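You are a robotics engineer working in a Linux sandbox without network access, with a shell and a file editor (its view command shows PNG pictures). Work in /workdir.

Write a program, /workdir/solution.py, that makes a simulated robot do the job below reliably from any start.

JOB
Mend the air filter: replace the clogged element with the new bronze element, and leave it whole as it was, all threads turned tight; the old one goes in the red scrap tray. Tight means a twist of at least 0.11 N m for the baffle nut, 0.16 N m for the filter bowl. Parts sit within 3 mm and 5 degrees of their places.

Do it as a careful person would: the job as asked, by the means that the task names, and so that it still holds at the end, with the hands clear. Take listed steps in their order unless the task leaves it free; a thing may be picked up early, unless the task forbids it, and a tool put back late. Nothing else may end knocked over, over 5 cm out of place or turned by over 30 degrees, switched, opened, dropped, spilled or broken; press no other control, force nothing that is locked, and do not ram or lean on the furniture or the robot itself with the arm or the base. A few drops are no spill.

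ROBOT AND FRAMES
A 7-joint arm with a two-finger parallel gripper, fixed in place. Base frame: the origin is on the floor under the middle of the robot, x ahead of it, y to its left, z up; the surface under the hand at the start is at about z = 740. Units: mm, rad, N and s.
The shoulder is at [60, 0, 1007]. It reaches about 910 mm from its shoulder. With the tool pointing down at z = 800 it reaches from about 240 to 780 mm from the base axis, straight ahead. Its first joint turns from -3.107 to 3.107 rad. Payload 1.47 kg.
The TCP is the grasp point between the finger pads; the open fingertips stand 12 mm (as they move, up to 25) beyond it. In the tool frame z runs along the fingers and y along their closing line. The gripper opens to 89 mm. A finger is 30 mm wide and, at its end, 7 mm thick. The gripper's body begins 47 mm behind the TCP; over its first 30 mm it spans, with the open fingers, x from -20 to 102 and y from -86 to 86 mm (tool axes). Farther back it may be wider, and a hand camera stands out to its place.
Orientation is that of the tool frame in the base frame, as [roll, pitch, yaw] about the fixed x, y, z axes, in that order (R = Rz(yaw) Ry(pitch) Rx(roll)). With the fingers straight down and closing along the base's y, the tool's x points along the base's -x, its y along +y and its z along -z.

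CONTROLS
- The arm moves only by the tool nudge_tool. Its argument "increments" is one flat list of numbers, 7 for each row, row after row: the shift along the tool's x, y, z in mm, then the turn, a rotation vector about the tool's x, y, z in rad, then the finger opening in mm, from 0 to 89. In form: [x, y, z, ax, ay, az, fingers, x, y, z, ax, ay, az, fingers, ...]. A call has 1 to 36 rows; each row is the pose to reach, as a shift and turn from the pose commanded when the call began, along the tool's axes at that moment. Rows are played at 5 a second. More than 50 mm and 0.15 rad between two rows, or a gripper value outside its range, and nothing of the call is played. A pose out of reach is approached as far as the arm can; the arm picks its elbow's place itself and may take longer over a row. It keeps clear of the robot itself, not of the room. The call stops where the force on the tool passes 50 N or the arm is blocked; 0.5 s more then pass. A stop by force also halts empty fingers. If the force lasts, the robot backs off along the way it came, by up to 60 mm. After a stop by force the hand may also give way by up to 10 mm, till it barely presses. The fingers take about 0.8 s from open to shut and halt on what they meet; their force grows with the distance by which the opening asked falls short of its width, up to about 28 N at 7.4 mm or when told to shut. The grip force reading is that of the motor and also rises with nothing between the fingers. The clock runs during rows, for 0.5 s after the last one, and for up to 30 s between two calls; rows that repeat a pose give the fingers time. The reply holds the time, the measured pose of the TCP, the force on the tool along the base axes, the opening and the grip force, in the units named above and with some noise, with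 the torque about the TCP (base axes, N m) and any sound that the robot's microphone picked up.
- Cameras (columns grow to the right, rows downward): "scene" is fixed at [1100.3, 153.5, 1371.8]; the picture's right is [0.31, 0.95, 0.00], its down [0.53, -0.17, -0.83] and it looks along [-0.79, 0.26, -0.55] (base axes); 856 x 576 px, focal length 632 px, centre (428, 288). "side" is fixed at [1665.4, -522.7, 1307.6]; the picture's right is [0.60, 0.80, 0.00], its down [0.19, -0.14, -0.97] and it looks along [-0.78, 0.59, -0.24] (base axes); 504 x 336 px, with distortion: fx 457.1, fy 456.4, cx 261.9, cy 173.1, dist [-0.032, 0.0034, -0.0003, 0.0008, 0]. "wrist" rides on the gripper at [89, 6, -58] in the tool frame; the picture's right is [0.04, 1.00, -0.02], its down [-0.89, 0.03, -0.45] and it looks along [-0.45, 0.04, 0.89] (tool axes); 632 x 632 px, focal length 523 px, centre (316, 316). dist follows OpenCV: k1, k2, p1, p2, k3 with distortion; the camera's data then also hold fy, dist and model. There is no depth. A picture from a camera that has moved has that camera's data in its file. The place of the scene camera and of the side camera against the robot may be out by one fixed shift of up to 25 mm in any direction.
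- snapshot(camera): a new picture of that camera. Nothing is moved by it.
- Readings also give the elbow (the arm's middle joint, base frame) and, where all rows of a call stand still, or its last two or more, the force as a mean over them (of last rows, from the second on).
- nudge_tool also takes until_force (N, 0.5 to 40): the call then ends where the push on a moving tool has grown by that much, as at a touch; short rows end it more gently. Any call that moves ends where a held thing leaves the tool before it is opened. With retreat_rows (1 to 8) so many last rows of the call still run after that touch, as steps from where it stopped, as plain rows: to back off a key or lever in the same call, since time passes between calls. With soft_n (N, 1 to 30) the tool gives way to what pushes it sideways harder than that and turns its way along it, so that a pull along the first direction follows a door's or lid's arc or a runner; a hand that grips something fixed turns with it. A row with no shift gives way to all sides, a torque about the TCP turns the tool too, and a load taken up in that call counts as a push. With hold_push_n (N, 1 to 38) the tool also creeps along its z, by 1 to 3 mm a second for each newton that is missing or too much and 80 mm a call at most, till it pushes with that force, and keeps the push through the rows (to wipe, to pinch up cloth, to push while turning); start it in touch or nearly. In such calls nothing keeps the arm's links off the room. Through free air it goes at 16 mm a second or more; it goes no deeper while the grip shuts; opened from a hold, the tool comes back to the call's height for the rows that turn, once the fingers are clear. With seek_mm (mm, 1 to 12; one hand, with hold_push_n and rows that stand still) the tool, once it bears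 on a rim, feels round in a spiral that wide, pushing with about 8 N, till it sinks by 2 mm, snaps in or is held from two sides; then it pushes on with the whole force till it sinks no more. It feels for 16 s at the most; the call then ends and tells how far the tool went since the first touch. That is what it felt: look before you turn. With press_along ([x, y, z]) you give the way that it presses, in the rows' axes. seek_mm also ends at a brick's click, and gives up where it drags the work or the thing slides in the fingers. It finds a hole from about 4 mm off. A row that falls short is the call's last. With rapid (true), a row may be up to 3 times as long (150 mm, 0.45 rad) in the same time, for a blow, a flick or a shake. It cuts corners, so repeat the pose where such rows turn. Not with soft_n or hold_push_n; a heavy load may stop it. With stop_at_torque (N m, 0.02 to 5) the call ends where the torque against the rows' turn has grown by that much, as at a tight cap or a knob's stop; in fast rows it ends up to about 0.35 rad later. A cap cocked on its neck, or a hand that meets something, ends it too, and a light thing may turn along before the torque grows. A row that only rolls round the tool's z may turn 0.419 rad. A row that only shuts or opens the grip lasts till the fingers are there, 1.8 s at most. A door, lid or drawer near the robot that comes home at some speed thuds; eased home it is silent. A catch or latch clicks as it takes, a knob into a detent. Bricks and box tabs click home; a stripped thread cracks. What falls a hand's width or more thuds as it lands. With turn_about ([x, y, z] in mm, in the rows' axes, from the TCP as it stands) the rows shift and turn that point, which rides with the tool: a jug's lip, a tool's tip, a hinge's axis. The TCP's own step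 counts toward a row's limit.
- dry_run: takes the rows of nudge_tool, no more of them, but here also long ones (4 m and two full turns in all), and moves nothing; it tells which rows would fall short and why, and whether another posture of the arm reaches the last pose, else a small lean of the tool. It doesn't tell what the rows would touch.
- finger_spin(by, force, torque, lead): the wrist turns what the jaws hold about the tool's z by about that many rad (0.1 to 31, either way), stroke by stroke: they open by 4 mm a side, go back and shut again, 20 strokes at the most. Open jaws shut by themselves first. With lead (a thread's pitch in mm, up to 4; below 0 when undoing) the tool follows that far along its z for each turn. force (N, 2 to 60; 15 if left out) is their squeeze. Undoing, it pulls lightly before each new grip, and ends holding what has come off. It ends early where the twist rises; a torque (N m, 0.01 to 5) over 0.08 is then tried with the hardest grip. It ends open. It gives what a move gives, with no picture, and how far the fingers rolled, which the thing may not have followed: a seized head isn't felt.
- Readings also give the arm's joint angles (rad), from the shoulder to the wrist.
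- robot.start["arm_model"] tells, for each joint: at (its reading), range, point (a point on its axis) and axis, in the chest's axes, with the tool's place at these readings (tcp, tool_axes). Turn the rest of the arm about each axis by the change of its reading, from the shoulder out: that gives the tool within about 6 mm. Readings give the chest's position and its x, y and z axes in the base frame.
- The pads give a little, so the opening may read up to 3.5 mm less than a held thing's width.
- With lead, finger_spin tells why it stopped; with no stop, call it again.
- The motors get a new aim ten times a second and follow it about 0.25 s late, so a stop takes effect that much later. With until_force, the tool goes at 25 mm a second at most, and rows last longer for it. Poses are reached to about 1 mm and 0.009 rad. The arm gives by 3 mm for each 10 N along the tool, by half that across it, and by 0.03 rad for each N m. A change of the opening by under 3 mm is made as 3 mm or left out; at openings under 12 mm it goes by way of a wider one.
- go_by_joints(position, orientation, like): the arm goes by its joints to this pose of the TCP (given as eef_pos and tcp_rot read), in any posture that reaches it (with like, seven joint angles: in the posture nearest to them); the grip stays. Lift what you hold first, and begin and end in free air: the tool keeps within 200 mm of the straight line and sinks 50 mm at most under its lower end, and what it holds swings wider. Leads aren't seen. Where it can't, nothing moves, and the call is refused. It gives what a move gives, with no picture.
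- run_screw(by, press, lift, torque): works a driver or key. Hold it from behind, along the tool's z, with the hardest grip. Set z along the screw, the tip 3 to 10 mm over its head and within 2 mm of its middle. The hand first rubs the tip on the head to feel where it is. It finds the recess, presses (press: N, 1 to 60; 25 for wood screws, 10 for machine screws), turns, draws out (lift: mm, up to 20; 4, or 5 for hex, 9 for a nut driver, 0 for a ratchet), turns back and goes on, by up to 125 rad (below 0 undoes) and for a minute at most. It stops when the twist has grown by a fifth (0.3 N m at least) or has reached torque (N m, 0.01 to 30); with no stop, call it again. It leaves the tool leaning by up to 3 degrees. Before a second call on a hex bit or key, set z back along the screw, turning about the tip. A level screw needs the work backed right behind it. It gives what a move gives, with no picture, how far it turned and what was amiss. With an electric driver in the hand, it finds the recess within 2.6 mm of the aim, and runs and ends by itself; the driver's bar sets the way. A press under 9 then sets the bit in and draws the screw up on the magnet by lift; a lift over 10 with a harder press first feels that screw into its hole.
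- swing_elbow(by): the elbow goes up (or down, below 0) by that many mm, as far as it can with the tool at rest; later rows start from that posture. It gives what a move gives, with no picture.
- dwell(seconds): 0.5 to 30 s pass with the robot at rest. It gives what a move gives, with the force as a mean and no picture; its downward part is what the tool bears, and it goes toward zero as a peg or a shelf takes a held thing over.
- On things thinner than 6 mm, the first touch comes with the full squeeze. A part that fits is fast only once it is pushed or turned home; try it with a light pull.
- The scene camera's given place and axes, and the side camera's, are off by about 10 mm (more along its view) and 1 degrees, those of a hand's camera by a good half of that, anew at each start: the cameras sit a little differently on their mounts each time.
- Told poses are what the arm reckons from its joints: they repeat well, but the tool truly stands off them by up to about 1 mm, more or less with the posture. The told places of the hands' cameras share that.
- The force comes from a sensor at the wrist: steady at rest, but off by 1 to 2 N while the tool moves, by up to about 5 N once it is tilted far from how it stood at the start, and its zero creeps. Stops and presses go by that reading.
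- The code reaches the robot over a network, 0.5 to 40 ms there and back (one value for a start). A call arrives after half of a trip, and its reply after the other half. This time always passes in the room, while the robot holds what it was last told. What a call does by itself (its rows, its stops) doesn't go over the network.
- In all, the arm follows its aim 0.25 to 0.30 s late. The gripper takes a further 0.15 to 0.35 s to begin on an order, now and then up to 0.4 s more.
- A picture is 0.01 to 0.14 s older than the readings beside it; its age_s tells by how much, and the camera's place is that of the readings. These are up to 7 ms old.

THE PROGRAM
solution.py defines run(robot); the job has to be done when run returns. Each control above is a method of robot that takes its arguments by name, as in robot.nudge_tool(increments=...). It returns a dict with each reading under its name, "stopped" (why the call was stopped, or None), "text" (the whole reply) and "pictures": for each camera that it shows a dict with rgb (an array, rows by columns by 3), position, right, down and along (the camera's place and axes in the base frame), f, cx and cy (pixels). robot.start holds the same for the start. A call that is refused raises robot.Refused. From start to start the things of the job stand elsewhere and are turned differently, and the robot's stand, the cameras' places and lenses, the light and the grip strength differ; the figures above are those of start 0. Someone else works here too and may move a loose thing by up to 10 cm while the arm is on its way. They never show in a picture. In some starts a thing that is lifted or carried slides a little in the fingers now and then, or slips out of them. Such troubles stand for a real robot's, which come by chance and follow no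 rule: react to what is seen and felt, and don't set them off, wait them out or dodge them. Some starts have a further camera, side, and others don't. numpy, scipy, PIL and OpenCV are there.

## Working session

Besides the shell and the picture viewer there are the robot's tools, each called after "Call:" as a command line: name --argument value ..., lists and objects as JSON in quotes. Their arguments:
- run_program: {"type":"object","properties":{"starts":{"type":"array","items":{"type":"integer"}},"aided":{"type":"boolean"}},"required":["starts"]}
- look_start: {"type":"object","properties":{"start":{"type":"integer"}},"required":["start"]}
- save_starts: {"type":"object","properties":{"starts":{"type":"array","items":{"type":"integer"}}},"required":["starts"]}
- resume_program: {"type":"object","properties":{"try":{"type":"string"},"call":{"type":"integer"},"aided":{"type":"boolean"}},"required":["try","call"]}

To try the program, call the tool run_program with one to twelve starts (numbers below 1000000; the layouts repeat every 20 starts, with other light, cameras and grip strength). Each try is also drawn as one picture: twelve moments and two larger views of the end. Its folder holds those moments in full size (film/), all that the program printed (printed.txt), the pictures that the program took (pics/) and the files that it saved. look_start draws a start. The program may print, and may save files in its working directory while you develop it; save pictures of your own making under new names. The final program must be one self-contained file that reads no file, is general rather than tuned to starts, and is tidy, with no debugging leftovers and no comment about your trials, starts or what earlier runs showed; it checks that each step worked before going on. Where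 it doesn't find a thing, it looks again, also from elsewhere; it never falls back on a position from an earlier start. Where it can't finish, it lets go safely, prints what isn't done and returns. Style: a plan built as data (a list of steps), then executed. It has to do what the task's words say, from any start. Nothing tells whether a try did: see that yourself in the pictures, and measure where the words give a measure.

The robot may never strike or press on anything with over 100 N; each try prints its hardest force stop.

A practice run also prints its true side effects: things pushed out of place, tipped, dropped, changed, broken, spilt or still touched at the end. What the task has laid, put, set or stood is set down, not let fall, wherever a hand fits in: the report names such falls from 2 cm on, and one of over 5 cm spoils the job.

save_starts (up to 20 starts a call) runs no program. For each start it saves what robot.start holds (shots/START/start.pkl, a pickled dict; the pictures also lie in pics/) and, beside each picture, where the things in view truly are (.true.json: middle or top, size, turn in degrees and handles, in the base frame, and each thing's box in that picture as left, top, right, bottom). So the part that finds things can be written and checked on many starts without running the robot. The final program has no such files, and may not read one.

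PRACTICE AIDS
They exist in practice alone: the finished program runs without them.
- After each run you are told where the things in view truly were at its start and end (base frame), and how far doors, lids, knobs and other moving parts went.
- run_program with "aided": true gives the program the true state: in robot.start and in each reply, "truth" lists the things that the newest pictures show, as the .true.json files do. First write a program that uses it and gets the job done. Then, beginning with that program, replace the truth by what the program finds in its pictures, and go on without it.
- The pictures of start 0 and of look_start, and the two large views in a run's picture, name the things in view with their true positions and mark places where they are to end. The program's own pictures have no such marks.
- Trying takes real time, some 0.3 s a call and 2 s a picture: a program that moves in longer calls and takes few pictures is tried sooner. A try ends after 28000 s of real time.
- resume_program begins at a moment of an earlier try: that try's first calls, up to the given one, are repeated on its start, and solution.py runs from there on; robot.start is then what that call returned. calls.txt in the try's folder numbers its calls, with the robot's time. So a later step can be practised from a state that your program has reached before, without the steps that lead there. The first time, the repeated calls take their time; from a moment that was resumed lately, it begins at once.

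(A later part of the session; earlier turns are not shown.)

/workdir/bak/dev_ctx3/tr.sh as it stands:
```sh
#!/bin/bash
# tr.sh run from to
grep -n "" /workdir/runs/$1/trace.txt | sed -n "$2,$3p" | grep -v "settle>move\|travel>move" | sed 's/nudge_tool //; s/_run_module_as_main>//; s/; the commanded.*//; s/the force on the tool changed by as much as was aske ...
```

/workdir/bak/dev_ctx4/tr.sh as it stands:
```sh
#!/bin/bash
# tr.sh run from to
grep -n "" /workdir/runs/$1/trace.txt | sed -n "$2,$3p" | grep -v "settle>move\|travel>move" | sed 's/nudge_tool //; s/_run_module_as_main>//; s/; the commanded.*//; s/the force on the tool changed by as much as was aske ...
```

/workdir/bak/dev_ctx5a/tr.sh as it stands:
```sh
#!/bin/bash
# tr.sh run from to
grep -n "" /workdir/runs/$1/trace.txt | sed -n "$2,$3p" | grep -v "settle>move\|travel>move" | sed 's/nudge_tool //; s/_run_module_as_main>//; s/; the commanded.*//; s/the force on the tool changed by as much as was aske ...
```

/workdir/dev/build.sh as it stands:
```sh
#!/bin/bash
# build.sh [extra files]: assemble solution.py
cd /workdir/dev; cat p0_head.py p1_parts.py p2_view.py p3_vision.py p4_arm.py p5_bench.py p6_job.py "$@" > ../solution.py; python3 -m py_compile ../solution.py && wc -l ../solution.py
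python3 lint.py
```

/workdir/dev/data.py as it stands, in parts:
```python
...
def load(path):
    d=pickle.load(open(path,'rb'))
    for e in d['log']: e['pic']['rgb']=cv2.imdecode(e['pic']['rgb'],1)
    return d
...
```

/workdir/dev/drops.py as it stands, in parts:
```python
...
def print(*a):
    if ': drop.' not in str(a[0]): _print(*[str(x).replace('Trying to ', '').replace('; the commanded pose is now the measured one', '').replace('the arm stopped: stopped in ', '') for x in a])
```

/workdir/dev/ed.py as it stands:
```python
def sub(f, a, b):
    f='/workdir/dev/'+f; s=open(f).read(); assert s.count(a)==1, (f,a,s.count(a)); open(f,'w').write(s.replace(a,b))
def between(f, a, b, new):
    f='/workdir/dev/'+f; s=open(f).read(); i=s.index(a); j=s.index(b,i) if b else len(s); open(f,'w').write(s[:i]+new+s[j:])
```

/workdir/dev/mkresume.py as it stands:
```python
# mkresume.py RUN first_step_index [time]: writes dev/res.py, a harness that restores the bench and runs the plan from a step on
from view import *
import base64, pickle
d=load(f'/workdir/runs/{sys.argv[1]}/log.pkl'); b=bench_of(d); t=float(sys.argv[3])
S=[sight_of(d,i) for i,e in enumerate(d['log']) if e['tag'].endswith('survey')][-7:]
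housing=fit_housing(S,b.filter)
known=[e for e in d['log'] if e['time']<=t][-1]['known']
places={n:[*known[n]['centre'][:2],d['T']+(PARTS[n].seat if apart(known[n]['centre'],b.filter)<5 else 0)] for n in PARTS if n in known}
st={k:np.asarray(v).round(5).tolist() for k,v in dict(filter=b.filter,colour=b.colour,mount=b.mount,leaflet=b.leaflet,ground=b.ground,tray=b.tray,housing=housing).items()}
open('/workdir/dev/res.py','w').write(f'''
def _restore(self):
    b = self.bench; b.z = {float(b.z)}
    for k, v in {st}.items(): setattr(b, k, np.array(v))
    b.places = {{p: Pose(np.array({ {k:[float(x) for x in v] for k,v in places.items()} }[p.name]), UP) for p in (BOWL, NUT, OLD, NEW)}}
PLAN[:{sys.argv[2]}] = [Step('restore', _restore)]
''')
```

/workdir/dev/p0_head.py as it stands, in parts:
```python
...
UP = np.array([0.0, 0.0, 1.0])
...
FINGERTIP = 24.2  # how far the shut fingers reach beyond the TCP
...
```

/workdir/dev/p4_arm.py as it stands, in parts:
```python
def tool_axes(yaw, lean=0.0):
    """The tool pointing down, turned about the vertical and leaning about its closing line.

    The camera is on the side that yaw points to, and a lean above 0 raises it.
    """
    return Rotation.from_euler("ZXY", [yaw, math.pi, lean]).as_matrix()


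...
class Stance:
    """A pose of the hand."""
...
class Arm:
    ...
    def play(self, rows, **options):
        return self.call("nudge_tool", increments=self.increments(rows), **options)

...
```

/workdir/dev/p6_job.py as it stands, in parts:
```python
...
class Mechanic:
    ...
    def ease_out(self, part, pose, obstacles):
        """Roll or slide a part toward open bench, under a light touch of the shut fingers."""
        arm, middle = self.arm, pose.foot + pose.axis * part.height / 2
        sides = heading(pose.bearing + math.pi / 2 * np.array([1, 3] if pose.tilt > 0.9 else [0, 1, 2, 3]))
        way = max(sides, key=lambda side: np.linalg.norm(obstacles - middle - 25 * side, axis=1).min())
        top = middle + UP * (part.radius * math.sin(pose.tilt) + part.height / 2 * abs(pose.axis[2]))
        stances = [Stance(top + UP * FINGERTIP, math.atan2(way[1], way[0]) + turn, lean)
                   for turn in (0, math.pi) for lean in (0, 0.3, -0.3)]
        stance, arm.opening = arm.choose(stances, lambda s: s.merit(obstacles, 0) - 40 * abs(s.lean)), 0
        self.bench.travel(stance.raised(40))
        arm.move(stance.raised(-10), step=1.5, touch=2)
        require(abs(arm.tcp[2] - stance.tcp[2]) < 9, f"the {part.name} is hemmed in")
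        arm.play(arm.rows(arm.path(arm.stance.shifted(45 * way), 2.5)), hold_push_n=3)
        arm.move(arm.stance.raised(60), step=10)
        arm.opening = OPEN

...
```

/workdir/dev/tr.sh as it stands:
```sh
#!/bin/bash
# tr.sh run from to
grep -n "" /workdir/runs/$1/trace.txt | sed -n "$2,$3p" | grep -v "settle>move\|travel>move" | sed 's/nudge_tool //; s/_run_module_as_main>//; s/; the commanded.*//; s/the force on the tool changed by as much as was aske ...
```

```bash
cd /workdir && dev/tr.sh 037_start223 1 125 200 | grep -v "take_stock\|swing_elbow\|picture\|suspects\|'refit', 'fit_st\|likely\|resting"
```

```text
4:   fit ['best_of', 'refit'] filter bowl 1 [ 18.6 640.8 744.1] tilt 0 score 0.20 0 err [ 0.6  1.8 26.1] 94
16:   fit ['best_of', 'fit_standing'] filter bowl 2 [ -7.3 625.9 739.2] tilt 0 score 0.32 0 err [-25.3 -13.1  21.2] 94
17:   fit ['best_of', 'fit_lying'] filter bowl 2 [-30.5 619.4 773.5] tilt 93 score 0.86 2 err [ 0.4  0.6 -0.3] 94
23:1002.5 choose_grip>ease_out>move {'uf': 2} [ 18.2 639.5  89. ] w 0.0 16.4 F [-1.3, -0.7, 0.1] Tz 0.0 j [ 1.8  0.7 -0.2  0.1  1.   2.7] ln0.0  
24:1005.1 choose_grip>ease_out>move {'uf': 2} [ 18.4 640.   76.8] w 0.0 17.3 F [-1.0, -0.7, 0.8] Tz 0.1 j [ 1.8  0.7 -0.2  0.1  1.   2.7] ln0.0  stopped in row 11: TOUCH
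25:1009.3 pick>choose_grip>ease_out {'hold_push_n': 3} [ 36.  597.7  75.8] w 0.0 17.1 F [-1.8, -1.3, 2.9] Tz 0.1 j [ 1.8  0.6 -0.2  0.1  0.9  2.7] ln0.0  
26:      
27:1011.3 choose_grip>ease_out>move  [ 36.  597.9 134.8] w 0.0 17.2 F [-1.2, -0.5, -0.1] Tz 0.0 j [ 1.8  0.5 -0.2  0.1  1.   2.7] ln0.0  
34:MOVED filter bowl [ 18. 639. 771.] [ 32. 607. 771.] tilt 93 t 1020.8 tcp [-34.5 649.2 959.7]
35:   fit ['best_of', 'refit'] filter bowl 1 [-23.8 608.  773.5] tilt 93 score 0.45 1 err [-4.  11.5 -0.3] 93
46:   fit ['best_of', 'fit_standing'] filter bowl 2 [  9.4 591.5 747. ] tilt 0 score 0.26 0 err [-22.6 -15.5  29. ] 93
47:   fit ['best_of', 'fit_lying'] filter bowl 2 [-15.8 584.5 774.4] tilt 93 score 0.80 2 err [-0.   0.3  0.6] 93
53:1044.1 take>pick>move {'uf': 6} [ 44.6 613.3  32. ] w 64.7 0.0 F [-2.3, -0.3, 0.0] Tz 0.1 j [1.3 1.  0.2 0.3 1.4 0.9] ln-0.6  
55:1047.0 take>pick>set_fingers  [ 43.5 613.   32.2] w 52.4 28.0 F [-2.3, -0.4, 0.0] Tz 0.1 j [1.3 1.  0.2 0.3 1.4 0.9] ln-0.6  
56:1048.8 take>pick>move {'uf': 20} [ 43.8 613.3  52.1] w 52.4 27.6 F [-2.2, -0.3, -1.0] Tz 0.1 j [1.3 1.  0.2 0.3 1.4 0.9] ln-0.6  
64:   in hand filter bowl [-0.  -0.1 -0.1] tilt 0 t 1061.8
65:1067.2 park>set_down>move {'uf': 5} [ 72.3 339.4  95.2] w 52.4 27.7 F [-2.8, -0.5, -0.6] Tz -0.0 j [ 1.6  0.2 -0.6  1.   1.4 -2.7] ln1.0  
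66:1072.2 park>set_down>move {'uf': 3} [ 73.4 340.2  65.6] w 52.4 27.6 F [-3.1, -0.4, 0.5] Tz -0.0 j [ 1.5  0.3 -0.5  1.   1.4 -2.8] ln1.0  stopped in row 22: TOUCH
67:1073.4 set_down>let_go>set_fingers  [ 73.4 340.2  65.6] w 72.0 0.1 F [-3.0, -0.3, 0.2] Tz -0.0 j [ 1.5  0.3 -0.5  1.   1.4 -2.8] ln1.0  
68:1075.2 set_down>let_go>move  [ 73.8 339.7 135.8] w 72.0 0.0 F [-3.2, -0.3, -0.1] Tz -0.0 j [ 1.5  0.1 -0.5  0.9  1.4 -2.6] ln1.0  
75:   fit ['best_of', 'refit'] filter bowl 1 [ 67.7 340.7 744.1] tilt 0 score 0.95 2 err [-0.3  0.7  0.1] 0
80:   fit ['pick', 'refit'] filter bowl 1 [ 68.  340.7 744.1] tilt 0 score 0.90 2 err [-0.   0.7  0.1] 0
82:1091.2 take>pick>move {'uf': 6} [ 68.3 340.9  65.8] w 74.8 0.1 F [-1.3, -0.4, 0.1] Tz 0.0 j [ 1.2 -0.1  0.3  0.1  0.6  0. ] ln0.0  
85:   fit ['take', 'pick'] filter bowl 1 [ 68.  340.5 744.1] tilt 0 score 0.84 2 err [0.  0.5 0.1] 0
86:1094.4 take>pick>set_fingers  [ 68.  340.2  66.2] w 52.4 27.8 F [-1.5, -0.4, 0.2] Tz 0.0 j [ 1.2 -0.1  0.3  0.1  0.6  0. ] ln0.0  
87:1096.2 take>pick>move {'uf': 20} [ 67.9 340.9  86.6] w 52.4 28.0 F [-1.3, -0.5, -0.8] Tz 0.0 j [ 1.2 -0.2  0.3  0.1  0.6  0. ] ln0.0  
95:   in hand filter bowl [0.3 0.2 1.1] tilt 0 t 1103.8
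96:   fit ['carry_to', 'fit_standing'] filter bowl 1 [-10.9 472.  882.5] tilt 0 score 0.81 2 err [0.1 0.  0.5] 0
97:1107.9 mount>lower_onto_filter>move {'uf': 4} [-10.5 470.1 130.4] w 52.4 27.9 F [-1.2, -0.5, -0.5] Tz 0.0 j [ 1.3  0.2  0.4 -0.1  0.9  0.2] ln-0.0  
99:1112.1 mount>lower_onto_filter>move {'uf': 3} [-10.9 470.7 119.7] w 52.4 27.4 F [-1.2, -0.8, 0.0] Tz 0.0 j [ 1.3  0.2  0.4 -0.1  0.8  0.2] ln-0.0  stopped in row 14: TOUCH
100:1113.7 mount>lower_onto_filter {'hold_push_n': 6} [-10.9 470.7 119.7] w 52.4 27.8 F [-0.9, -3.5, 6.2] Tz 0.0 j [ 1.3  0.2  0.4 -0.1  0.8  0.2] ln-0.0  
101:      mean force: [-0.99, -3.06, 5.24]
102:1167.5 finger_spin mount>tighten>spin {'by': 12.5, 'force': 28, 'lead': 2.0, 'torque': 0.28} [-10.7 470.5 116.7] w 65.5 0.0 F [-1.3, -0.4, 0.2] Tz 0.0 j [ 1.   0.2  0.7 -0.2  0.8  0.2] ln0.0 12.5 
104:1188.2 finger_spin mount>tighten>spin {'by': 12.5, 'force': 28, 'lead': 2.0, 'torque': 0.28} [-10.3 471.4 115.1] w 66.1 0.2 F [-1.2, -0.4, 0.1] Tz 0.0 j [ 1.1  0.2  0.6 -0.2  0.8  0.9] ln0.0 2.8 t
105:1190.0 mount>let_go>move  [-10.6 471.3 185.6] w 63.3 0.1 F [-1.3, -0.6, 0.0] Tz 0.0 j [ 1.1  0.1  0.7 -0.1  1.   0.8] ln0.0  
117:   fit ['check_seat', 'fit_standing'] filter bowl 2 [-10.9 470.8 792.1] tilt 0 score 0.80 2 err [ 0.1 -0.2  0.1] 0
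```

View /workdir/runs/037_start223/film.png

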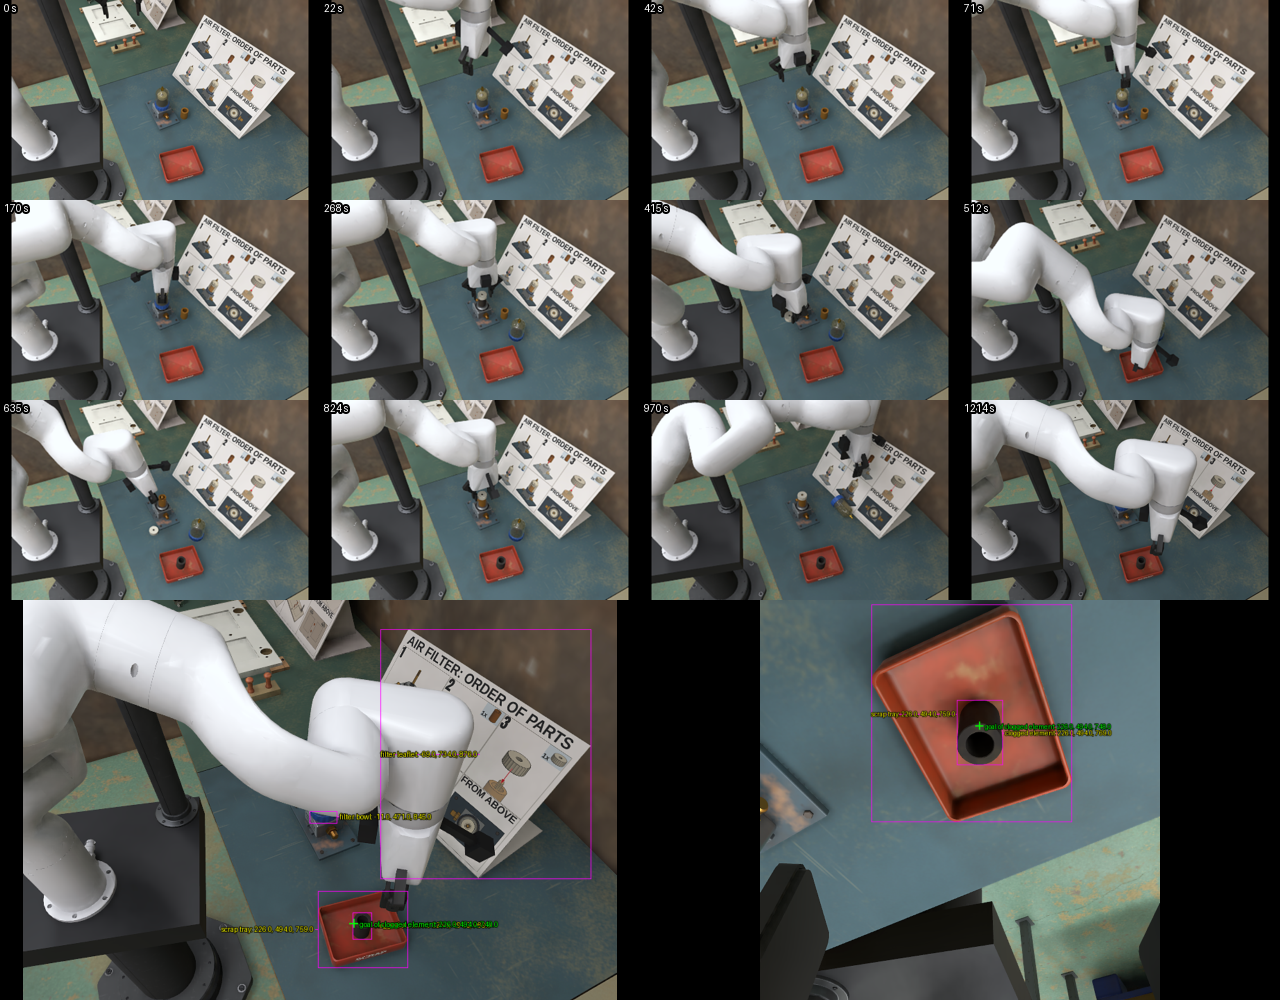

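```bash
cd /workdir/dev && python3 - <<'EOF'
from ed import *
sub('p6_job.py','''        stances = [Stance(top + UP * FINGERTIP, math.atan2(way[1], way[0]) + turn, lean)
                   for turn in (0, math.pi) for lean in (0, 0.3, -0.3)]
''','''        stances = [Stance(top - FINGERTIP * tool_axes(yaw, lean)[:, 2], yaw, lean)
                   for yaw in math.atan2(way[1], way[0]) + np.array([0, math.pi]) for lean in (0, 0.3, -0.3)]
''')
EOF
./build.sh debug.py
rm -rf ../bak/dev_ctx6b; mkdir -p ../bak/dev_ctx6b; cp *.py ../bak/dev_ctx6b/
```

```text
1348 ../solution.py
```

Call:
run_program --starts '[300,301,302,303,304,305,306,307,308,309,310,311]' --aided true

```text
start 300: the program ran to its end; ended at 805 s after 283 calls; force stops 0; side effects: none; picture: runs/038_start300/film.png
truly, at the start (base frame, mm): bronze element middle [691.0, 326.0, 761.0], turned -160.0 degrees; baffle nut middle [323.0, 412.0, 848.0], turned -100.0 degrees; filter bowl middle [323.0, 412.0, 843.0], turned -110.0 degrees; clogged element middle [323.0, 412.0, 819.0], turned -11.0 degrees; red scrap tray top [520.0, 391.0, 744.0], turned 157.0 degrees
truly, at the end (base frame, mm): bronze element middle [322.0, 413.0, 819.0], turned -130.0 degrees; baffle nut middle [323.0, 412.0, 847.0], turned 148.0 degrees; filter bowl middle [323.0, 412.0, 841.0], turned -20.0 degrees; clogged element middle [520.0, 390.0, 765.0], turned -28.0 degrees; red scrap tray top [520.0, 391.0, 744.0], turned 157.0 degrees; scrap tray middle [520.0, 391.0, 755.0], turned 157.0 degrees; filter leaflet middle [491.0, 687.0, 873.0], turned 1.0 degrees
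The filter is mended.
filter err [-0.5  1.7] z err 0.7 time 804.9 pics 42

start 301: the program ran to its end; ended at 898 s after 324 calls; force stops 0; side effects: none; picture: runs/038_start301/film.png
truly, at the start (base frame, mm): bronze element middle [260.0, 496.0, 766.0], turned 6.0 degrees; baffle nut middle [109.0, 443.0, 855.0], turned -107.0 degrees; filter bowl middle [109.0, 443.0, 847.0], turned -3.0 degrees; clogged element middle [109.0, 443.0, 824.0], turned -3.0 degrees; red scrap tray top [313.0, 372.0, 749.0], turned -91.0 degrees
truly, at the end (base frame, mm): bronze element middle [109.0, 444.0, 824.0], turned 18.0 degrees; baffle nut middle [109.0, 443.0, 852.0], turned -11.0 degrees; filter bowl middle [109.0, 443.0, 847.0], turned 86.0 degrees; clogged element middle [314.0, 372.0, 770.0], turned -42.0 degrees; red scrap tray top [313.0, 372.0, 749.0], turned -91.0 degrees; scrap tray middle [313.0, 372.0, 760.0], turned -91.0 degrees; filter leaflet middle [344.0, 734.0, 878.0], turned -14.0 degrees
Trying to screw the baffle nut on tight: the arm stopped: stopped in row 5: the held thing left the tool; the commanded pose is now the measured one.
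The filter is mended.
filter err [-0.4  0.1] z err 0.4 time 897.5 pics 50

start 302: the program ran to its end; ended at 860 s after 293 calls; force stops 0; side effects: none; picture: runs/038_start302/film.png
truly, at the start (base frame, mm): bronze element middle [551.0, 323.0, 760.0], turned -51.0 degrees; baffle nut middle [252.0, 475.0, 846.0], turned -10.0 degrees; filter bowl middle [252.0, 475.0, 841.0], turned 75.0 degrees; clogged element middle [252.0, 475.0, 818.0], turned -10.0 degrees; red scrap tray top [420.0, 438.0, 743.0], turned -135.0 degrees
truly, at the end (base frame, mm): bronze element middle [253.0, 476.0, 818.0], turned -16.0 degrees; baffle nut middle [252.0, 475.0, 846.0], turned 64.0 degrees; filter bowl middle [252.0, 475.0, 841.0], turned -18.0 degrees; clogged element middle [420.0, 436.0, 764.0], turned -27.0 degrees; red scrap tray top [420.0, 438.0, 743.0], turned -135.0 degrees; scrap tray middle [420.0, 438.0, 754.0], turned -135.0 degrees; filter leaflet middle [329.0, 755.0, 872.0], turned -22.0 degrees
   in hand clogged element [ 0.4  0.  12.3] tilt 0 t 439.0
The filter is mended.
filter err [-0.2  0.2] z err 0.3 time 859.9 pics 42

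start 303: the program ran to its end; ended at 10 s after 20 calls; force stops 0; side effects: none; picture: runs/038_start303/film.png
truly, at the start (base frame, mm): bronze element middle [23.0, 556.0, 765.0], turned 82.0 degrees; baffle nut middle [-11.0, 471.0, 851.0], turned 15.0 degrees; filter bowl middle [-11.0, 471.0, 846.0], turned -80.0 degrees; clogged element middle [-11.0, 471.0, 823.0], turned 15.0 degrees; red scrap tray top [225.0, 494.0, 748.0], turned 96.0 degrees
truly, at the end (base frame, mm): bronze element middle [23.0, 556.0, 765.0], turned 82.0 degrees; baffle nut middle [-11.0, 471.0, 851.0], turned 15.0 degrees; filter bowl middle [-11.0, 471.0, 846.0], turned -80.0 degrees; clogged element middle [-11.0, 471.0, 823.0], turned 15.0 degrees; red scrap tray top [225.0, 494.0, 748.0], turned 96.0 degrees
Trying to find the filter and map the bench: the arm stopped: stopped in row 3: the arm was blocked (arm near the robot's body); the commanded pose is now the measured one.
Trying to find the filter and map the bench: the arm stopped: stopped in row 1: the arm was blocked (arm near the robot's body); the commanded pose is now the measured one.
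Trying to find the filter and map the bench: the arm stopped: stopped in row 2: the arm was blocked (arm near the robot's body); the commanded pose is now the measured one.
Trying to find the filter and map the bench: the arm stopped: stopped in row 1: the arm was blocked (arm near the robot's body); the commanded pose is now the measured one.
Trying to find the filter and map the bench: the arm stopped: stopped in row 2: the arm was blocked (arm near the robot's body); the commanded pose is now the measured one.
Trying to find the filter and map the bench: the arm stopped: stopped in row 1: the arm was blocked (arm near the robot's body); the commanded pose is now the measured one.
Trying to find the filter and map the bench: the arm stopped: stopped in row 2: the arm was blocked (arm near the robot's body); the commanded pose is now the measured one.
Trying to find the filter and map the bench: the arm stopped: stopped in row 1: the arm was blocked (arm near the robot's body); the commanded pose is now the measured one.
Trying to find the filter and map the bench: the arm stopped: stopped in row 1: the arm was blocked (arm near the robot's body); the commanded pose is now the measured one.
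Trying to find the filter and map the bench: the arm stopped: stopped in row 1: the arm was blocked (arm near the robot's body); the commanded pose is now the measured one.
Not done: find the filter and map the bench; unscrew the filter bowl and stand it aside; unscrew the baffle nut and lay it aside; put the clogged element in the scrap tray; seat the bronze element; screw the baffle nut on tight; screw the filter bowl on tight; see that the clogged element is still in the tray; take the hand clear

start 304: the program ran to its end; ended at 902 s after 309 calls; force stops 0; side effects: none; picture: runs/038_start304/film.png
truly, at the start (base frame, mm): bronze element middle [532.0, 439.0, 769.0], turned -64.0 degrees; baffle nut middle [145.0, 515.0, 856.0], turned -174.0 degrees; filter bowl middle [145.0, 515.0, 849.0], turned 52.0 degrees; clogged element middle [145.0, 515.0, 827.0], turned 8.0 degrees; red scrap tray top [356.0, 612.0, 752.0], turned -142.0 degrees
truly, at the end (base frame, mm): bronze element middle [146.0, 516.0, 827.0], turned -28.0 degrees; baffle nut middle [145.0, 515.0, 855.0], turned -102.0 degrees; filter bowl middle [145.0, 515.0, 849.0], turned -42.0 degrees; clogged element middle [358.0, 612.0, 773.0], turned 14.0 degrees; red scrap tray top [356.0, 612.0, 752.0], turned -142.0 degrees; scrap tray middle [356.0, 612.0, 763.0], turned -142.0 degrees; filter leaflet middle [162.0, 842.0, 881.0], turned 9.0 degrees
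The filter is mended.
filter err [0.7 0.9] z err 0.1 time 902.3 pics 45

start 305: the program ran to its end; ended at 892 s after 280 calls; force stops 0; side effects: none; picture: runs/038_start305/film.png
truly, at the start (base frame, mm): bronze element middle [408.0, -256.0, 751.0], turned -7.0 degrees; baffle nut middle [461.0, -35.0, 837.0], turned -76.0 degrees; filter bowl middle [461.0, -35.0, 831.0], turned -76.0 degrees; clogged element middle [461.0, -35.0, 809.0], turned -76.0 degrees; red scrap tray top [591.0, -314.0, 734.0], turned 119.0 degrees
truly, at the end (base frame, mm): bronze element middle [461.0, -35.0, 809.0], turned 25.0 degrees; baffle nut middle [461.0, -35.0, 837.0], turned -7.0 degrees; filter bowl middle [461.0, -35.0, 831.0], turned 9.0 degrees; clogged element middle [590.0, -314.0, 755.0], turned -79.0 degrees; red scrap tray top [591.0, -314.0, 734.0], turned 119.0 degrees; scrap tray middle [591.0, -314.0, 745.0], turned 119.0 degrees; yellow hose plug middle [751.0, -605.0, 738.0], turned 22.0 degrees; blue hose plug middle [681.0, -655.0, 738.0], turned 40.0 degrees; filter leaflet middle [761.0, 21.0, 863.0], turned -67.0 degrees; green hose plug middle [818.0, -656.0, 738.0], turned 57.0 degrees
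The filter is mended.
filter err [ 0.3 -0.1] z err 0.5 time 891.6 pics 42

start 306: the program ran to its end; ended at 885 s after 303 calls; force stops 0; side effects: none; picture: runs/038_start306/film.png
truly, at the start (base frame, mm): bronze element middle [314.0, 486.0, 768.0], turned -156.0 degrees; baffle nut middle [212.0, 471.0, 854.0], turned -7.0 degrees; filter bowl middle [212.0, 471.0, 849.0], turned 87.0 degrees; clogged element middle [212.0, 471.0, 826.0], turned -7.0 degrees; red scrap tray top [484.0, 438.0, 751.0], turned 53.0 degrees; scrap tray middle [484.0, 438.0, 762.0], turned 53.0 degrees
truly, at the end (base frame, mm): bronze element middle [212.0, 472.0, 826.0], turned -88.0 degrees; baffle nut middle [212.0, 471.0, 854.0], turned 70.0 degrees; filter bowl middle [212.0, 471.0, 848.0], turned -6.0 degrees; clogged element middle [485.0, 437.0, 772.0], turned -22.0 degrees; red scrap tray top [484.0, 438.0, 751.0], turned 53.0 degrees; scrap tray middle [484.0, 438.0, 762.0], turned 53.0 degrees; filter leaflet middle [254.0, 721.0, 880.0], turned 5.0 degrees; blue hose plug middle [858.0, 485.0, 755.0], turned 94.0 degrees; yellow hose plug middle [883.0, 567.0, 755.0], turned 100.0 degrees
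The filter is mended.
filter err [-0.2  0.3] z err 0.4 time 885.5 pics 42

start 307: the program ran to its end; ended at 847 s after 305 calls; force stops 0; side effects: none; picture: runs/038_start307/film.png
truly, at the start (base frame, mm): bronze element middle [189.0, 540.0, 767.0], turned 128.0 degrees; baffle nut middle [143.0, 466.0, 855.0], turned -37.0 degrees; filter bowl middle [143.0, 466.0, 848.0], turned 114.0 degrees; clogged element middle [143.0, 466.0, 825.0], turned 1.0 degrees; red scrap tray top [421.0, 537.0, 750.0], turned 46.0 degrees
truly, at the end (base frame, mm): bronze element middle [143.0, 467.0, 825.0], turned 132.0 degrees; baffle nut middle [143.0, 466.0, 853.0], turned -137.0 degrees; filter bowl middle [143.0, 466.0, 848.0], turned 21.0 degrees; clogged element middle [421.0, 536.0, 771.0], turned -34.0 degrees; red scrap tray top [421.0, 537.0, 750.0], turned 46.0 degrees; scrap tray middle [421.0, 537.0, 761.0], turned 46.0 degrees; filter leaflet middle [217.0, 774.0, 879.0], turned 4.0 degrees; blue hose plug middle [795.0, 552.0, 754.0], turned 49.0 degrees; yellow hose plug middle [809.0, 614.0, 754.0], turned 56.0 degrees
The filter is mended.
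filter err [0.4 0.6] z err 0.7 time 846.6 pics 42

start 308: the program ran to its end; ended at 905 s after 300 calls; force stops 0; side effects: none; picture: runs/038_start308/film.png
truly, at the start (base frame, mm): bronze element middle [426.0, -129.0, 763.0], turned 30.0 degrees; baffle nut middle [436.0, 28.0, 850.0], turned 71.0 degrees; filter bowl middle [436.0, 28.0, 845.0], turned -151.0 degrees; clogged element middle [436.0, 28.0, 821.0], turned -77.0 degrees; red scrap tray top [393.0, -308.0, 746.0], turned -67.0 degrees; scrap tray middle [393.0, -308.0, 757.0], turned -67.0 degrees
truly, at the end (base frame, mm): bronze element middle [437.0, 28.0, 821.0], turned 71.0 degrees; baffle nut middle [436.0, 28.0, 849.0], turned 127.0 degrees; filter bowl middle [436.0, 28.0, 843.0], turned 121.0 degrees; clogged element middle [392.0, -308.0, 767.0], turned -98.0 degrees; red scrap tray top [393.0, -308.0, 746.0], turned -67.0 degrees; scrap tray middle [393.0, -308.0, 757.0], turned -67.0 degrees; blue hose plug middle [660.0, -551.0, 750.0], turned 19.0 degrees
MOVED filter bowl [392. 180. 795.] [479. 182. 795.] tilt 0 t 757.6 tcp [392.3 180.4 878.4]
Trying to screw the filter bowl on tight: the filter bowl isn't where it was.
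The filter is mended.
filter err [0.4 0.4] z err 0.5 time 904.6 pics 50

start 309: the program ran to its end; ended at 910 s after 344 calls; force stops 1, the hardest at 55 N; side effects: none; picture: runs/038_start309/film.png
truly, at the start (base frame, mm): bronze element middle [285.0, 308.0, 765.0], turned 116.0 degrees; baffle nut middle [263.0, 437.0, 853.0], turned -144.0 degrees; filter bowl middle [263.0, 437.0, 847.0], turned -137.0 degrees; clogged element middle [263.0, 437.0, 823.0], turned -13.0 degrees; red scrap tray top [437.0, 295.0, 748.0], turned -93.0 degrees; scrap tray middle [437.0, 295.0, 759.0], turned -93.0 degrees
truly, at the end (base frame, mm): bronze element middle [263.0, 437.0, 823.0], turned -140.0 degrees; baffle nut middle [263.0, 437.0, 851.0], turned -17.0 degrees; filter bowl middle [263.0, 437.0, 845.0], turned 138.0 degrees; clogged element middle [436.0, 293.0, 769.0], turned -40.0 degrees; red scrap tray top [437.0, 295.0, 748.0], turned -93.0 degrees; scrap tray middle [437.0, 295.0, 759.0], turned -93.0 degrees; filter leaflet middle [418.0, 657.0, 877.0], turned -15.0 degrees
Trying to screw the filter bowl on tight: the filter bowl doesn't go on.
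Trying to free the hand: the arm stopped: stopped in row 3: the force on the tool passed its limit at 55 N (the readings are from after the stop); the commanded pose is now the measured one.
   in hand filter bowl [ 7.1 -0.7 10.8] tilt 1 t 736.5
Trying to free the hand: nothing bears the filter bowl.
   in hand filter bowl [  6.   -1.7 -19.4] tilt 1 t 752.0
Trying to free the hand: nothing bears the filter bowl.
The filter is mended.
filter err [1.5 0. ] z err 0.7 time 910.2 pics 51

start 310: the program ran to its end; ended at 884 s after 303 calls; force stops 0; side effects: none; picture: runs/038_start310/film.png
truly, at the start (base frame, mm): bronze element middle [667.0, 9.0, 763.0], turned -137.0 degrees; baffle nut middle [476.0, 257.0, 849.0], turned -36.0 degrees; filter bowl middle [476.0, 257.0, 845.0], turned -102.0 degrees; clogged element middle [476.0, 257.0, 821.0], turned -36.0 degrees; red scrap tray top [641.0, 149.0, 746.0], turned 25.0 degrees
truly, at the end (base frame, mm): bronze element middle [477.0, 257.0, 821.0], turned -72.0 degrees; baffle nut middle [476.0, 257.0, 849.0], turned 24.0 degrees; filter bowl middle [476.0, 257.0, 844.0], turned 165.0 degrees; clogged element middle [641.0, 148.0, 767.0], turned -43.0 degrees; red scrap tray top [641.0, 149.0, 746.0], turned 25.0 degrees; scrap tray middle [641.0, 149.0, 757.0], turned 25.0 degrees; filter leaflet middle [780.0, 381.0, 875.0], turned -27.0 degrees
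The filter is mended.
filter err [ 0.5 -0.1] z err 0.4 time 884.0 pics 43

start 311: the program ran to its end; ended at 848 s after 317 calls; force stops 0; side effects: none; picture: runs/038_start311/film.png
truly, at the start (base frame, mm): bronze element middle [654.0, 233.0, 762.0], turned 105.0 degrees; baffle nut middle [296.0, 420.0, 850.0], turned 158.0 degrees; filter bowl middle [296.0, 420.0, 844.0], turned -119.0 degrees; clogged element middle [296.0, 420.0, 820.0], turned -6.0 degrees; red scrap tray top [551.0, 482.0, 745.0], turned 170.0 degrees
truly, at the end (base frame, mm): bronze element middle [296.0, 420.0, 820.0], turned 133.0 degrees; baffle nut middle [296.0, 420.0, 848.0], turned -124.0 degrees; filter bowl middle [296.0, 420.0, 842.0], turned 147.0 degrees; clogged element middle [551.0, 481.0, 766.0], turned -23.0 degrees; red scrap tray top [551.0, 482.0, 745.0], turned 170.0 degrees; scrap tray middle [551.0, 482.0, 756.0], turned 170.0 degrees; filter leaflet middle [445.0, 712.0, 874.0], turned 5.0 degrees; blue hose plug middle [916.0, 432.0, 749.0], turned 43.0 degrees
MOVED bronze element [654. 233. 762.] [692. 276. 762.] tilt 0 t 430.0 tcp [654.2 232.6 842.6]
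Trying to seat the bronze element: the bronze element isn't where it was.
MOVED bronze element [692. 276. 762.] [707. 293. 762.] tilt 0 t 435.1 tcp [681.8 243.4 956.9]
The filter is mended.
filter err [-0.1  0.1] z err 0.3 time 848.0 pics 46
```

```bash
cd /workdir; head -12 runs/038_start303/trace.txt | sed 's/nudge_tool //; s/; the commanded.*//' | cut -c1-220; for r in 035_start203 036_start223; do grep -m3 "nudge_tool" runs/$r/trace.txt | cut -c1-200; done; python3 - <<'EOF'
import pickle,numpy as np
for s in range(20):
    d=pickle.load(open(f'/workdir/shots/{s}/start.pkl','rb')); print(s,d['eef_pos'],np.round(d['joint angles'],2))
EOF
n=$(grep -n "lower_onto_filter>carry_to" runs/038_start309/trace.txt | sed -n 3p | cut -d: -f1); grep -n "" runs/038_start309/trace.txt | sed -n "$((n-9)),$((n+32))p" | grep -v "take_stock" | sed 's/nudge_tool //; s/; the commanded.*//; s/ j \[.*\] ln/ ln/' | cut -c1-200
```

```text
   picture 0 scene survey>find_filter>scene_hints
   fit ['bowls', 'fit_standing'] filter bowl 1 [ -5.8 466.2 773.1] tilt 0 score 0.85 2 err [  5.2  -4.8 -19.9] 0
1.3 find_filter>travel>move  [-146.5  374.6  368. ] w 88.8 0.1 F [-0.3, 0.0, -1.2] Tz 0.0 j [ 2.2 -0.2 -0.1 -0.   1.5 -1.1] ln-0.0  stopped in row 3: the arm was blocked (arm near the robot's body)
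   picture 1 scene survey>find_filter>scene_hints
   fit ['bowls', 'fit_standing'] filter bowl 1 [ -4.  465.7 776.7] tilt 0 score 0.85 2 err [  7.   -5.3 -16.3] 0
2.1 find_filter>travel>move  [-146.3  374.5  370.4] w 88.8 0.1 F [0.2, 0.2, 0.0] Tz -0.0 j [ 2.2 -0.2 -0.1 -0.   1.5 -1.1] ln0.0  stopped in row 1: the arm was blocked (arm near the robot's body)
   picture 2 scene survey>find_filter>scene_hints
   fit ['bowls', 'fit_standing'] filter bowl 1 [ -5.2 465.9 775.1] tilt 0 score 0.85 2 err [  5.8  -5.1 -17.9] 0
3.1 find_filter>travel>move  [-146.3  374.5  369.9] w 88.8 0.1 F [0.4, 0.0, -0.5] Tz 0.0 j [ 2.2 -0.2 -0.1 -0.   1.5 -1.1] ln-0.0  stopped in row 2: the arm was blocked (arm near the robot's body)
   picture 3 scene survey>find_filter>scene_hints
   fit ['bowls', 'fit_standing'] filter bowl 1 [ -5.  465.9 775.2] tilt 0 score 0.85 2 err [  6.   -5.1 -17.8] 0
4.0 find_filter>travel>move  [-146.3  374.5  370.5] w 88.8 0.0 F [0.1, -0.2, 0.1] Tz 0.0 j [ 2.2 -0.2 -0.1 -0.   1.5 -1.1] ln0.0  stopped in row 1: the arm was blocked (arm near the robot's body)
1.7 nudge_tool find_filter>travel>move  [361.8 334.9 309.7] w 88.8 0.0 F [-0.4, 0.2, 0.1] Tz 0.0 j [ 0.8 -0.1  0.   0.   1.3 -2.3] ln0.0  
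5.5 nudge_tool find_filter>travel>move  [-38.8 502.6 310.4] w 88.8 0.0 F [0.0, 0.0, 0.1] Tz 0.0 j [ 1.2  0.1  0.7 -0.1  1.4  0.1] ln-0.0  
7.4 nudge_tool travel>settle>move  [-37.9 502.8 305.5] w 88.8 0.0 F [-0.1, 0.2, 0.0] Tz 0.0 j [ 1.2  0.1  0.7 -0.1  1.4  0.1] ln-0.0  
1.7 nudge_tool find_filter>travel>move  [-144.4  363.7  309.8] w 88.8 0.0 F [-0.3, 0.2, 0.0] Tz 0.0 j [ 2.1 -0.2 -0.  -0.   1.3 -1.1] ln0.0  
4.7 nudge_tool find_filter>travel>move  [-22.6 504.9 310.5] w 88.8 0.1 F [-0.1, -0.1, -0.2] Tz 0.0 j [ 1.9  0.1 -0.1  0.   1.4 -0. ] ln-0.0  
5.6 nudge_tool travel>settle>move  [-23.6 505.2 305.1] w 88.8 0.1 F [-0.3, 0.1, 0.1] Tz 0.0 j [ 1.9  0.1 -0.1  0.   1.3 -0. ] ln0.0  
0 [209.8, 402.5, 1157.8] [ 1.2  -0.12  0.01  1.62  0.    1.64 -1.93]
1 [353.8, 281.5, 1093.0] [ 0.76 -0.24  0.    1.93  0.    1.45 -2.38]
2 [297.6, 321.7, 1072.2] [ 0.93 -0.27  0.    2.02  0.    1.39 -2.21]
3 [19.1, 356.2, 1167.4] [ 1.67 -0.35  0.01  1.81  0.    1.68 -1.46]
4 [289.3, 366.2, 1102.8] [ 1.   -0.15  0.01  1.82  0.    1.48 -2.13]
5 [368.9, -152.8, 1107.1] [-1.64 -0.74  0.76  2.03  0.49  1.68  2.17]
6 [-30.2, 402.0, 1079.2] [ 1.78 -0.23  0.01  1.96  0.    1.41 -1.35]
7 [193.2, 331.2, 1123.0] [ 1.18 -0.39  0.01  1.98  0.    1.56 -1.96]
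8 [388.5, -252.5, 1111.1] [-0.66 -0.21  0.    1.85  0.    1.5   2.48]
9 [455.8, 82.0, 1172.4] [ 1.87 -0.71 -1.    1.6  -0.62  1.91 -2.37]
10 [370.7, 124.1, 1072.7] [ 1.13 -0.6  -0.55  2.19 -0.3   1.49 -2.45]
11 [159.4, 398.4, 1119.3] [ 1.32 -0.22  0.01  1.83  0.    1.52 -1.82]
12 [372.5, 382.8, 1104.6] [ 0.88  0.07  0.    1.57 -0.    1.51 -2.25]
13 [256.4, 459.0, 1088.2] [ 1.16  0.08  0.    1.61  0.    1.46 -1.97]
14 [-43.5, 513.7, 1111.6] [ 1.76  0.18  0.01  1.4  -0.    1.56 -1.37]
15 [274.7, 372.5, 1116.9] [ 1.03 -0.15  0.02  1.78  0.    1.52 -2.1 ]
16 [373.5, 117.9, 1123.8] [ 1.25 -0.61 -0.6   2.02 -0.33  1.65 -2.42]
17 [124.6, 336.6, 1122.5] [ 1.39 -0.44 -0.    2.02 -0.    1.56 -1.76]
18 [-103.2, 414.7, 1150.0] [ 1.93 -0.07  0.01  1.59  0.    1.62 -1.2 ]
19 [56.7, 454.4, 1160.0] [ 1.56 -0.03  0.02  1.52  0.    1.65 -1.56]
331:706.3 pick>settle>move  [103.  443.8  66.4] w 74.8 0.1 F [-0.5, 0.0, 0.0] Tz -0.0 ln-0.0  
332:   picture 36 wrist mount>take>pick
333:   fit ['take', 'pick'] filter bowl 1 [104.  442.7 744.7] tilt 0 score 0.84 2 err [ 1.  -0.3  0.7] 0
334:708.5 take>pick>set_fingers  [103.1 443.5  66.5] w 52.0 25.4 F [-0.5, 0.7, 0.1] Tz -0.0 ln-0.0  
335:710.2 take>pick>move {'until_force': 20} [102.5 443.6  85.9] w 52.0 25.2 F [-0.5, 0.3, -0.5] Tz -0.0 ln0.0  
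336:712.0 carry_to>travel>move  [103.2 442.7 208. ] w 52.0 25.2 F [0.0, 0.7, -0.7] Tz 0.0 ln0.0  
337:714.0 carry_to>travel>move  [265.1 437.6 207.2] w 51.1 24.2 F [-0.7, 0.1, -0.4] Tz -0.0 ln0.0  
338:714.8 swing_elbow carry_to>travel>raise_elbow {'by': 200} [264.7 437.6 207.2] w 51.1 24.5 F [-0.4, 0.5, -0.3] Tz -0.0 ln0.0  
339:715.8 travel>settle>move  [264.1 437.1 204.5] w 51.1 24.6 F [0.0, 0.4, -0.5] Tz 0.0 ln0.0  
340:   picture 37 wrist mount>lower_onto_filter>carry_to
341:   in hand filter bowl [ 0.7 -0.6  1.2] tilt 0 t 715.8
342:   fit ['carry_to', 'fit_standing'] filter bowl 1 [264.2 437.9 881.3] tilt 0 score 0.82 2 err [ 0.2 -0.1 -0.7] 0
343:719.8 mount>lower_onto_filter>move {'until_force': 4} [264.5 437.  130.8] w 50.8 22.6 F [-0.4, 0.4, -0.4] Tz -0.0 ln0.0  
344:720.7 lower_onto_filter>settle>move  [264.6 437.1 131.1] w 50.8 23.3 F [-0.2, 0.4, -0.3] Tz -0.0 ln0.0  
345:722.6 mount>lower_onto_filter>move {'until_force': 3} [264.3 437.3 127.7] w 50.8 23.3 F [-0.3, 0.2, 1.0] Tz 0.0 ln-0.0  stopped in row 7: the force on the tool changed by as much as was asked
346:729.9 mount>lower_onto_filter {'hold_push_n': 6, 'seek_mm': 5} [263.4 434.7 123.3] w 50.4 22.9 F [-0.8, 0.6, -0.1] Tz -0.0 ln0.0  stopped in row 10: it sank and bears again, or is held from two si
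347:      mean force: [-1.19, -0.46, 4.98] | the tool went since the first touch: [-1.4, -2.8, -4.3] | stopped in row 10: it sank and bears again, or is held from two sides
348:731.1 carry_to>travel>move  [261.1 431.3 129.4] w 50.4 22.9 F [-0.2, 1.2, -2.1] Tz 0.0 ln-0.0  stopped in row 3: the force on the tool passed its limit at 55 N (the readings are from after the sto
349:732.7 carry_to>travel>move  [261.  430.5 209.7] w 50.4 23.1 F [-0.5, 0.1, -1.0] Tz -0.0 ln-0.0  
350:734.7 carry_to>travel>move  [103.9 443.6 205.7] w 50.4 22.9 F [0.1, 0.1, -0.7] Tz -0.0 ln-0.0  
351:735.5 swing_elbow carry_to>travel>raise_elbow {'by': 200} [104.2 443.6 205.7] w 50.4 22.8 F [-0.3, 0.1, -0.7] Tz 0.0 ln-0.0  
352:736.5 travel>settle>move  [104.2 443.8 204.1] w 50.4 22.9 F [-0.5, 0.3, -0.6] Tz -0.0 ln0.0  
353:   picture 38 wrist park>set_down>carry_to
354:   in hand filter bowl [ 7.1 -0.7 10.8] tilt 1 t 736.5
355:   fit ['carry_to', 'fit_standing'] filter bowl 1 [104.8 443.6 852.7] tilt 0 score 0.64 1 err [ -0.2  -7.4 -19.3] 1
356:741.4 park>set_down>move {'until_force': 5} [103.8 443.6 111.9] w 50.4 23.5 F [-0.3, 0.2, -0.2] Tz -0.0 ln0.0  
357:746.1 park>set_down>move {'until_force': 3} [103.8 443.2  82.2] w 50.4 22.9 F [-0.2, 0.3, -0.3] Tz -0.0 ln-0.0  
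358:748.3 carry_to>travel>move  [103.1 443.9 236.3] w 50.4 23.4 F [-0.3, 0.1, -0.9] Tz -0.0 ln-0.0  
359:749.9 carry_to>travel>move  [128.6 539.7 235.7] w 50.4 23.5 F [-0.5, -0.1, -0.7] Tz -0.0 ln0.0  
360:751.0 swing_elbow carry_to>travel>raise_elbow {'by': 200} [128.6 539.4 235.6] w 50.4 22.9 F [-0.4, 0.5, -0.6] Tz -0.0 ln-0.0  
361:752.0 travel>settle>move  [128.4 539.8 234. ] w 50.4 22.9 F [-0.4, 0.2, -0.6] Tz -0.0 ln0.0  
362:   picture 39 wrist park>set_down>carry_to
363:   in hand filter bowl [  6.   -1.7 -19.4] tilt 1 t 752.0
364:   fit ['carry_to', 'fit_standing'] filter bowl 1 [128.8 540.  886.1] tilt 0 score 0.59 1 err [  0.8  -6.  -15.9] 1
365:758.0 park>set_down>move {'until_force': 5} [128.2 539.5 111.9] w 50.4 23.5 F [-0.1, 0.3, 0.0] Tz -0.0 ln0.0  
366:762.8 park>set_down>move {'until_force': 3} [127.9 539.2  82.4] w 50.4 22.6 F [0.0, 0.0, -0.6] Tz -0.0 ln0.0  
367:764.5 unload>move {'until_force': 4} [127.9 539.8  76.3] w 50.4 22.8 F [0.1, 0.3, 0.1] Tz -0.0 ln0.0  stopped in row 6: the force on the tool changed by as much as was asked
368:765.9 unload>let_go>set_fingers  [127.9 539.8  76.3] w 70.0 0.1 F [-0.1, 0.2, -0.1] Tz -0.0 ln0.0  
369:767.6 unload>let_go>move  [127.2 540.  146.5] w 70.0 0.1 F [-0.3, 0.1, -0.2] Tz -0.0 ln-0.0  
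370:   picture 40 scene set_aside>locate>scene_hints
371:   fit ['resting', 'fit_standing'] filter bowl 1 [ 32.1 607.7 744.7] tilt 0 score 0.66 2 err [-96.9  60.7   0.7] 0
372:   fit ['resting', 'fit_lying'] filter bowl 1 [ 67.8 589.  773.3] tilt 93 score 0.48 1 err [-31.1  -1.6 -26.5] 0
```

```bash
cd /workdir && grep -n " 722.6 \| 729.9 \| 731.1 " runs/038_start309/calls.txt; grep -h -A3 "seek_mm" runs/0{26,27,28,29,35,36,38}*/trace.txt | sed 's/nudge_tool //; s/; the commanded.*//; s/ j \[.*\] ln[-0-9.]*//; s/{.*}//; s/stopped in row.*//; s/mean force.*went since//' | cut -c1-150 | head -60
cat > solution.py <<'EOF'
def run(robot):
    def show(t, r): print(t, r['time'], r['eef_pos'], r['tcp_rot'], r['wrist_force'], r['grip_width'], r['stopped'])
    show('start', robot.start)
    show('dwell', robot.dwell(seconds=1))
    show('zero', robot.nudge_tool(increments=[0,0,0,0,0,0,0]*2))
    show('up1', robot.nudge_tool(increments=[0,0,-1,0,0,0,0]*2))
    show('up1', robot.nudge_tool(increments=[0,0,-1,0,0,0,0]*2))
    show('up5', robot.nudge_tool(increments=[v for k in range(1,6) for v in (0,0,-k,0,0,0,0)]))
    show('up15', robot.nudge_tool(increments=[v for k in range(1,6) for v in (0,0,-3*k,0,0,0,0)]))
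    r = robot.snapshot(camera='wrist'); t = r['truth']
    for t in (t['things'] if isinstance(t, dict) else t):
        if 'bowl' in t['name']: print(t['centre'], t['tilt'])
EOF
```

```text
266:266 722.6 s nudge_tool
267:267 729.9 s nudge_tool
269:269 731.1 s nudge_tool
763.5 mount>lower_onto_filter  [144.5 469.9 120.2] w 52.4 27.8 F [-5.9, -5.0, 7.1] Tz -0.0  
       the first touch: [2.2, 3.1, 0.8]
764.9 carry_to>travel>move  [148.  470.2 198. ] w 52.4 27.3 F [0.8, 0.5, -0.9] Tz 0.0  
766.8 carry_to>travel>move  [289.4 375.  198.8] w 52.4 27.5 F [0.6, 0.5, -0.7] Tz 0.0  
--
475.7 mount>lower_onto_filter  [112.  465.3  89.4] w 28.4 27.8 F [-3.5, 4.5, 6.7] Tz 0.0  
       the first touch: [1.0, 0.0, -0.1]
477.4 mount>let_go>set_fingers  [112.  465.2  89.4] w 48.1 0.1 F [-0.7, -0.1, 0.1] Tz 0.0  
479.2 mount>let_go>move  [113.8 461.7 154.1] w 48.1 0.1 F [-0.5, -0.3, 0.1] Tz 0.0  
--
577.4 mount>lower_onto_filter  [145.5 514.8 133.1] w 34.3 27.8 F [-0.9, -3.0, 8.9] Tz 0.0  
       the first touch: [0.0, -0.3, -0.2]
633.3 finger_spin mount>tighten>spin  [145.4 515.7 130.9] w 51.6 0.2 F [-0.1, 0.5, -0.2] Tz 0.0 12.5 
636.7 line_up>settle>move  [145.8 515.5 131.3] w 46.3 0.0 F [0.0, 0.2, -0.1] Tz 0.0  
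--
729.9 mount>lower_onto_filter  [263.4 434.7 123.3] w 50.4 22.9 F [-0.8, 0.6, -0.1] Tz -0.0  
       the first touch: [-1.4, -2.8, -4.3] | 
731.1 carry_to>travel>move  [261.1 431.3 129.4] w 50.4 22.9 F [-0.2, 1.2, -2.1] Tz 0.0  
732.7 carry_to>travel>move  [261.  430.5 209.7] w 50.4 23.1 F [-0.5, 0.1, -1.0] Tz -0.0  
```

Call:
resume_program --try "038_start309" --call 267 --aided true

```text
start 309: the program ran to its end; ended at 737 s after 7 calls; force stops 0; side effects: af bowl is still touched; picture: runs/039_start309/film.png
truly, at the start (base frame, mm): bronze element middle [285.0, 308.0, 765.0], turned 116.0 degrees; baffle nut middle [263.0, 437.0, 853.0], turned -144.0 degrees; filter bowl middle [263.0, 437.0, 847.0], turned -137.0 degrees; clogged element middle [263.0, 437.0, 823.0], turned -13.0 degrees; red scrap tray top [437.0, 295.0, 748.0], turned -93.0 degrees; scrap tray middle [437.0, 295.0, 759.0], turned -93.0 degrees
truly, at the end (base frame, mm): bronze element middle [263.0, 437.0, 823.0], turned -140.0 degrees; baffle nut middle [263.0, 437.0, 851.0], turned -17.0 degrees; filter bowl middle [264.0, 438.0, 873.0], turned -46.0 degrees; clogged element middle [436.0, 293.0, 769.0], turned -40.0 degrees; red scrap tray top [437.0, 295.0, 748.0], turned -93.0 degrees; scrap tray middle [437.0, 295.0, 759.0], turned -93.0 degrees; filter leaflet middle [418.0, 657.0, 877.0], turned -15.0 degrees
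start 729.9 [263.2, 434.5, 868.1] [-3.138, -0.002, 1.035] [-0.8, 0.6, -0.1] 50.4 stopped in row 10: it sank and bears again, or is held from two sides; the commanded pose is now the measured one
dwell 731.4 [263.2, 434.5, 868.1] [-3.138, -0.002, 1.035] [-0.5, 0.0, -0.1] 50.4 None
zero 732.4 [263.2, 434.5, 868.1] [-3.138, -0.002, 1.035] [-0.3, 0.0, 0.0] 50.4 None
up1 733.3 [263.2, 434.5, 868.2] [-3.138, -0.002, 1.035] [-0.1, 0.9, -2.7] 50.4 None
up1 734.3 [263.2, 435.2, 870.6] [-3.138, -0.004, 1.035] [-0.5, 0.4, -0.7] 50.4 None
up5 735.8 [263.3, 434.9, 875.5] [-3.138, -0.002, 1.035] [-0.2, -0.2, -0.7] 50.4 None
up15 737.4 [264.1, 435.0, 890.4] [-3.138, -0.002, 1.035] [-0.4, 0.1, -0.4] 50.4 None
[264.0, 438.0, 873.0] 0
```

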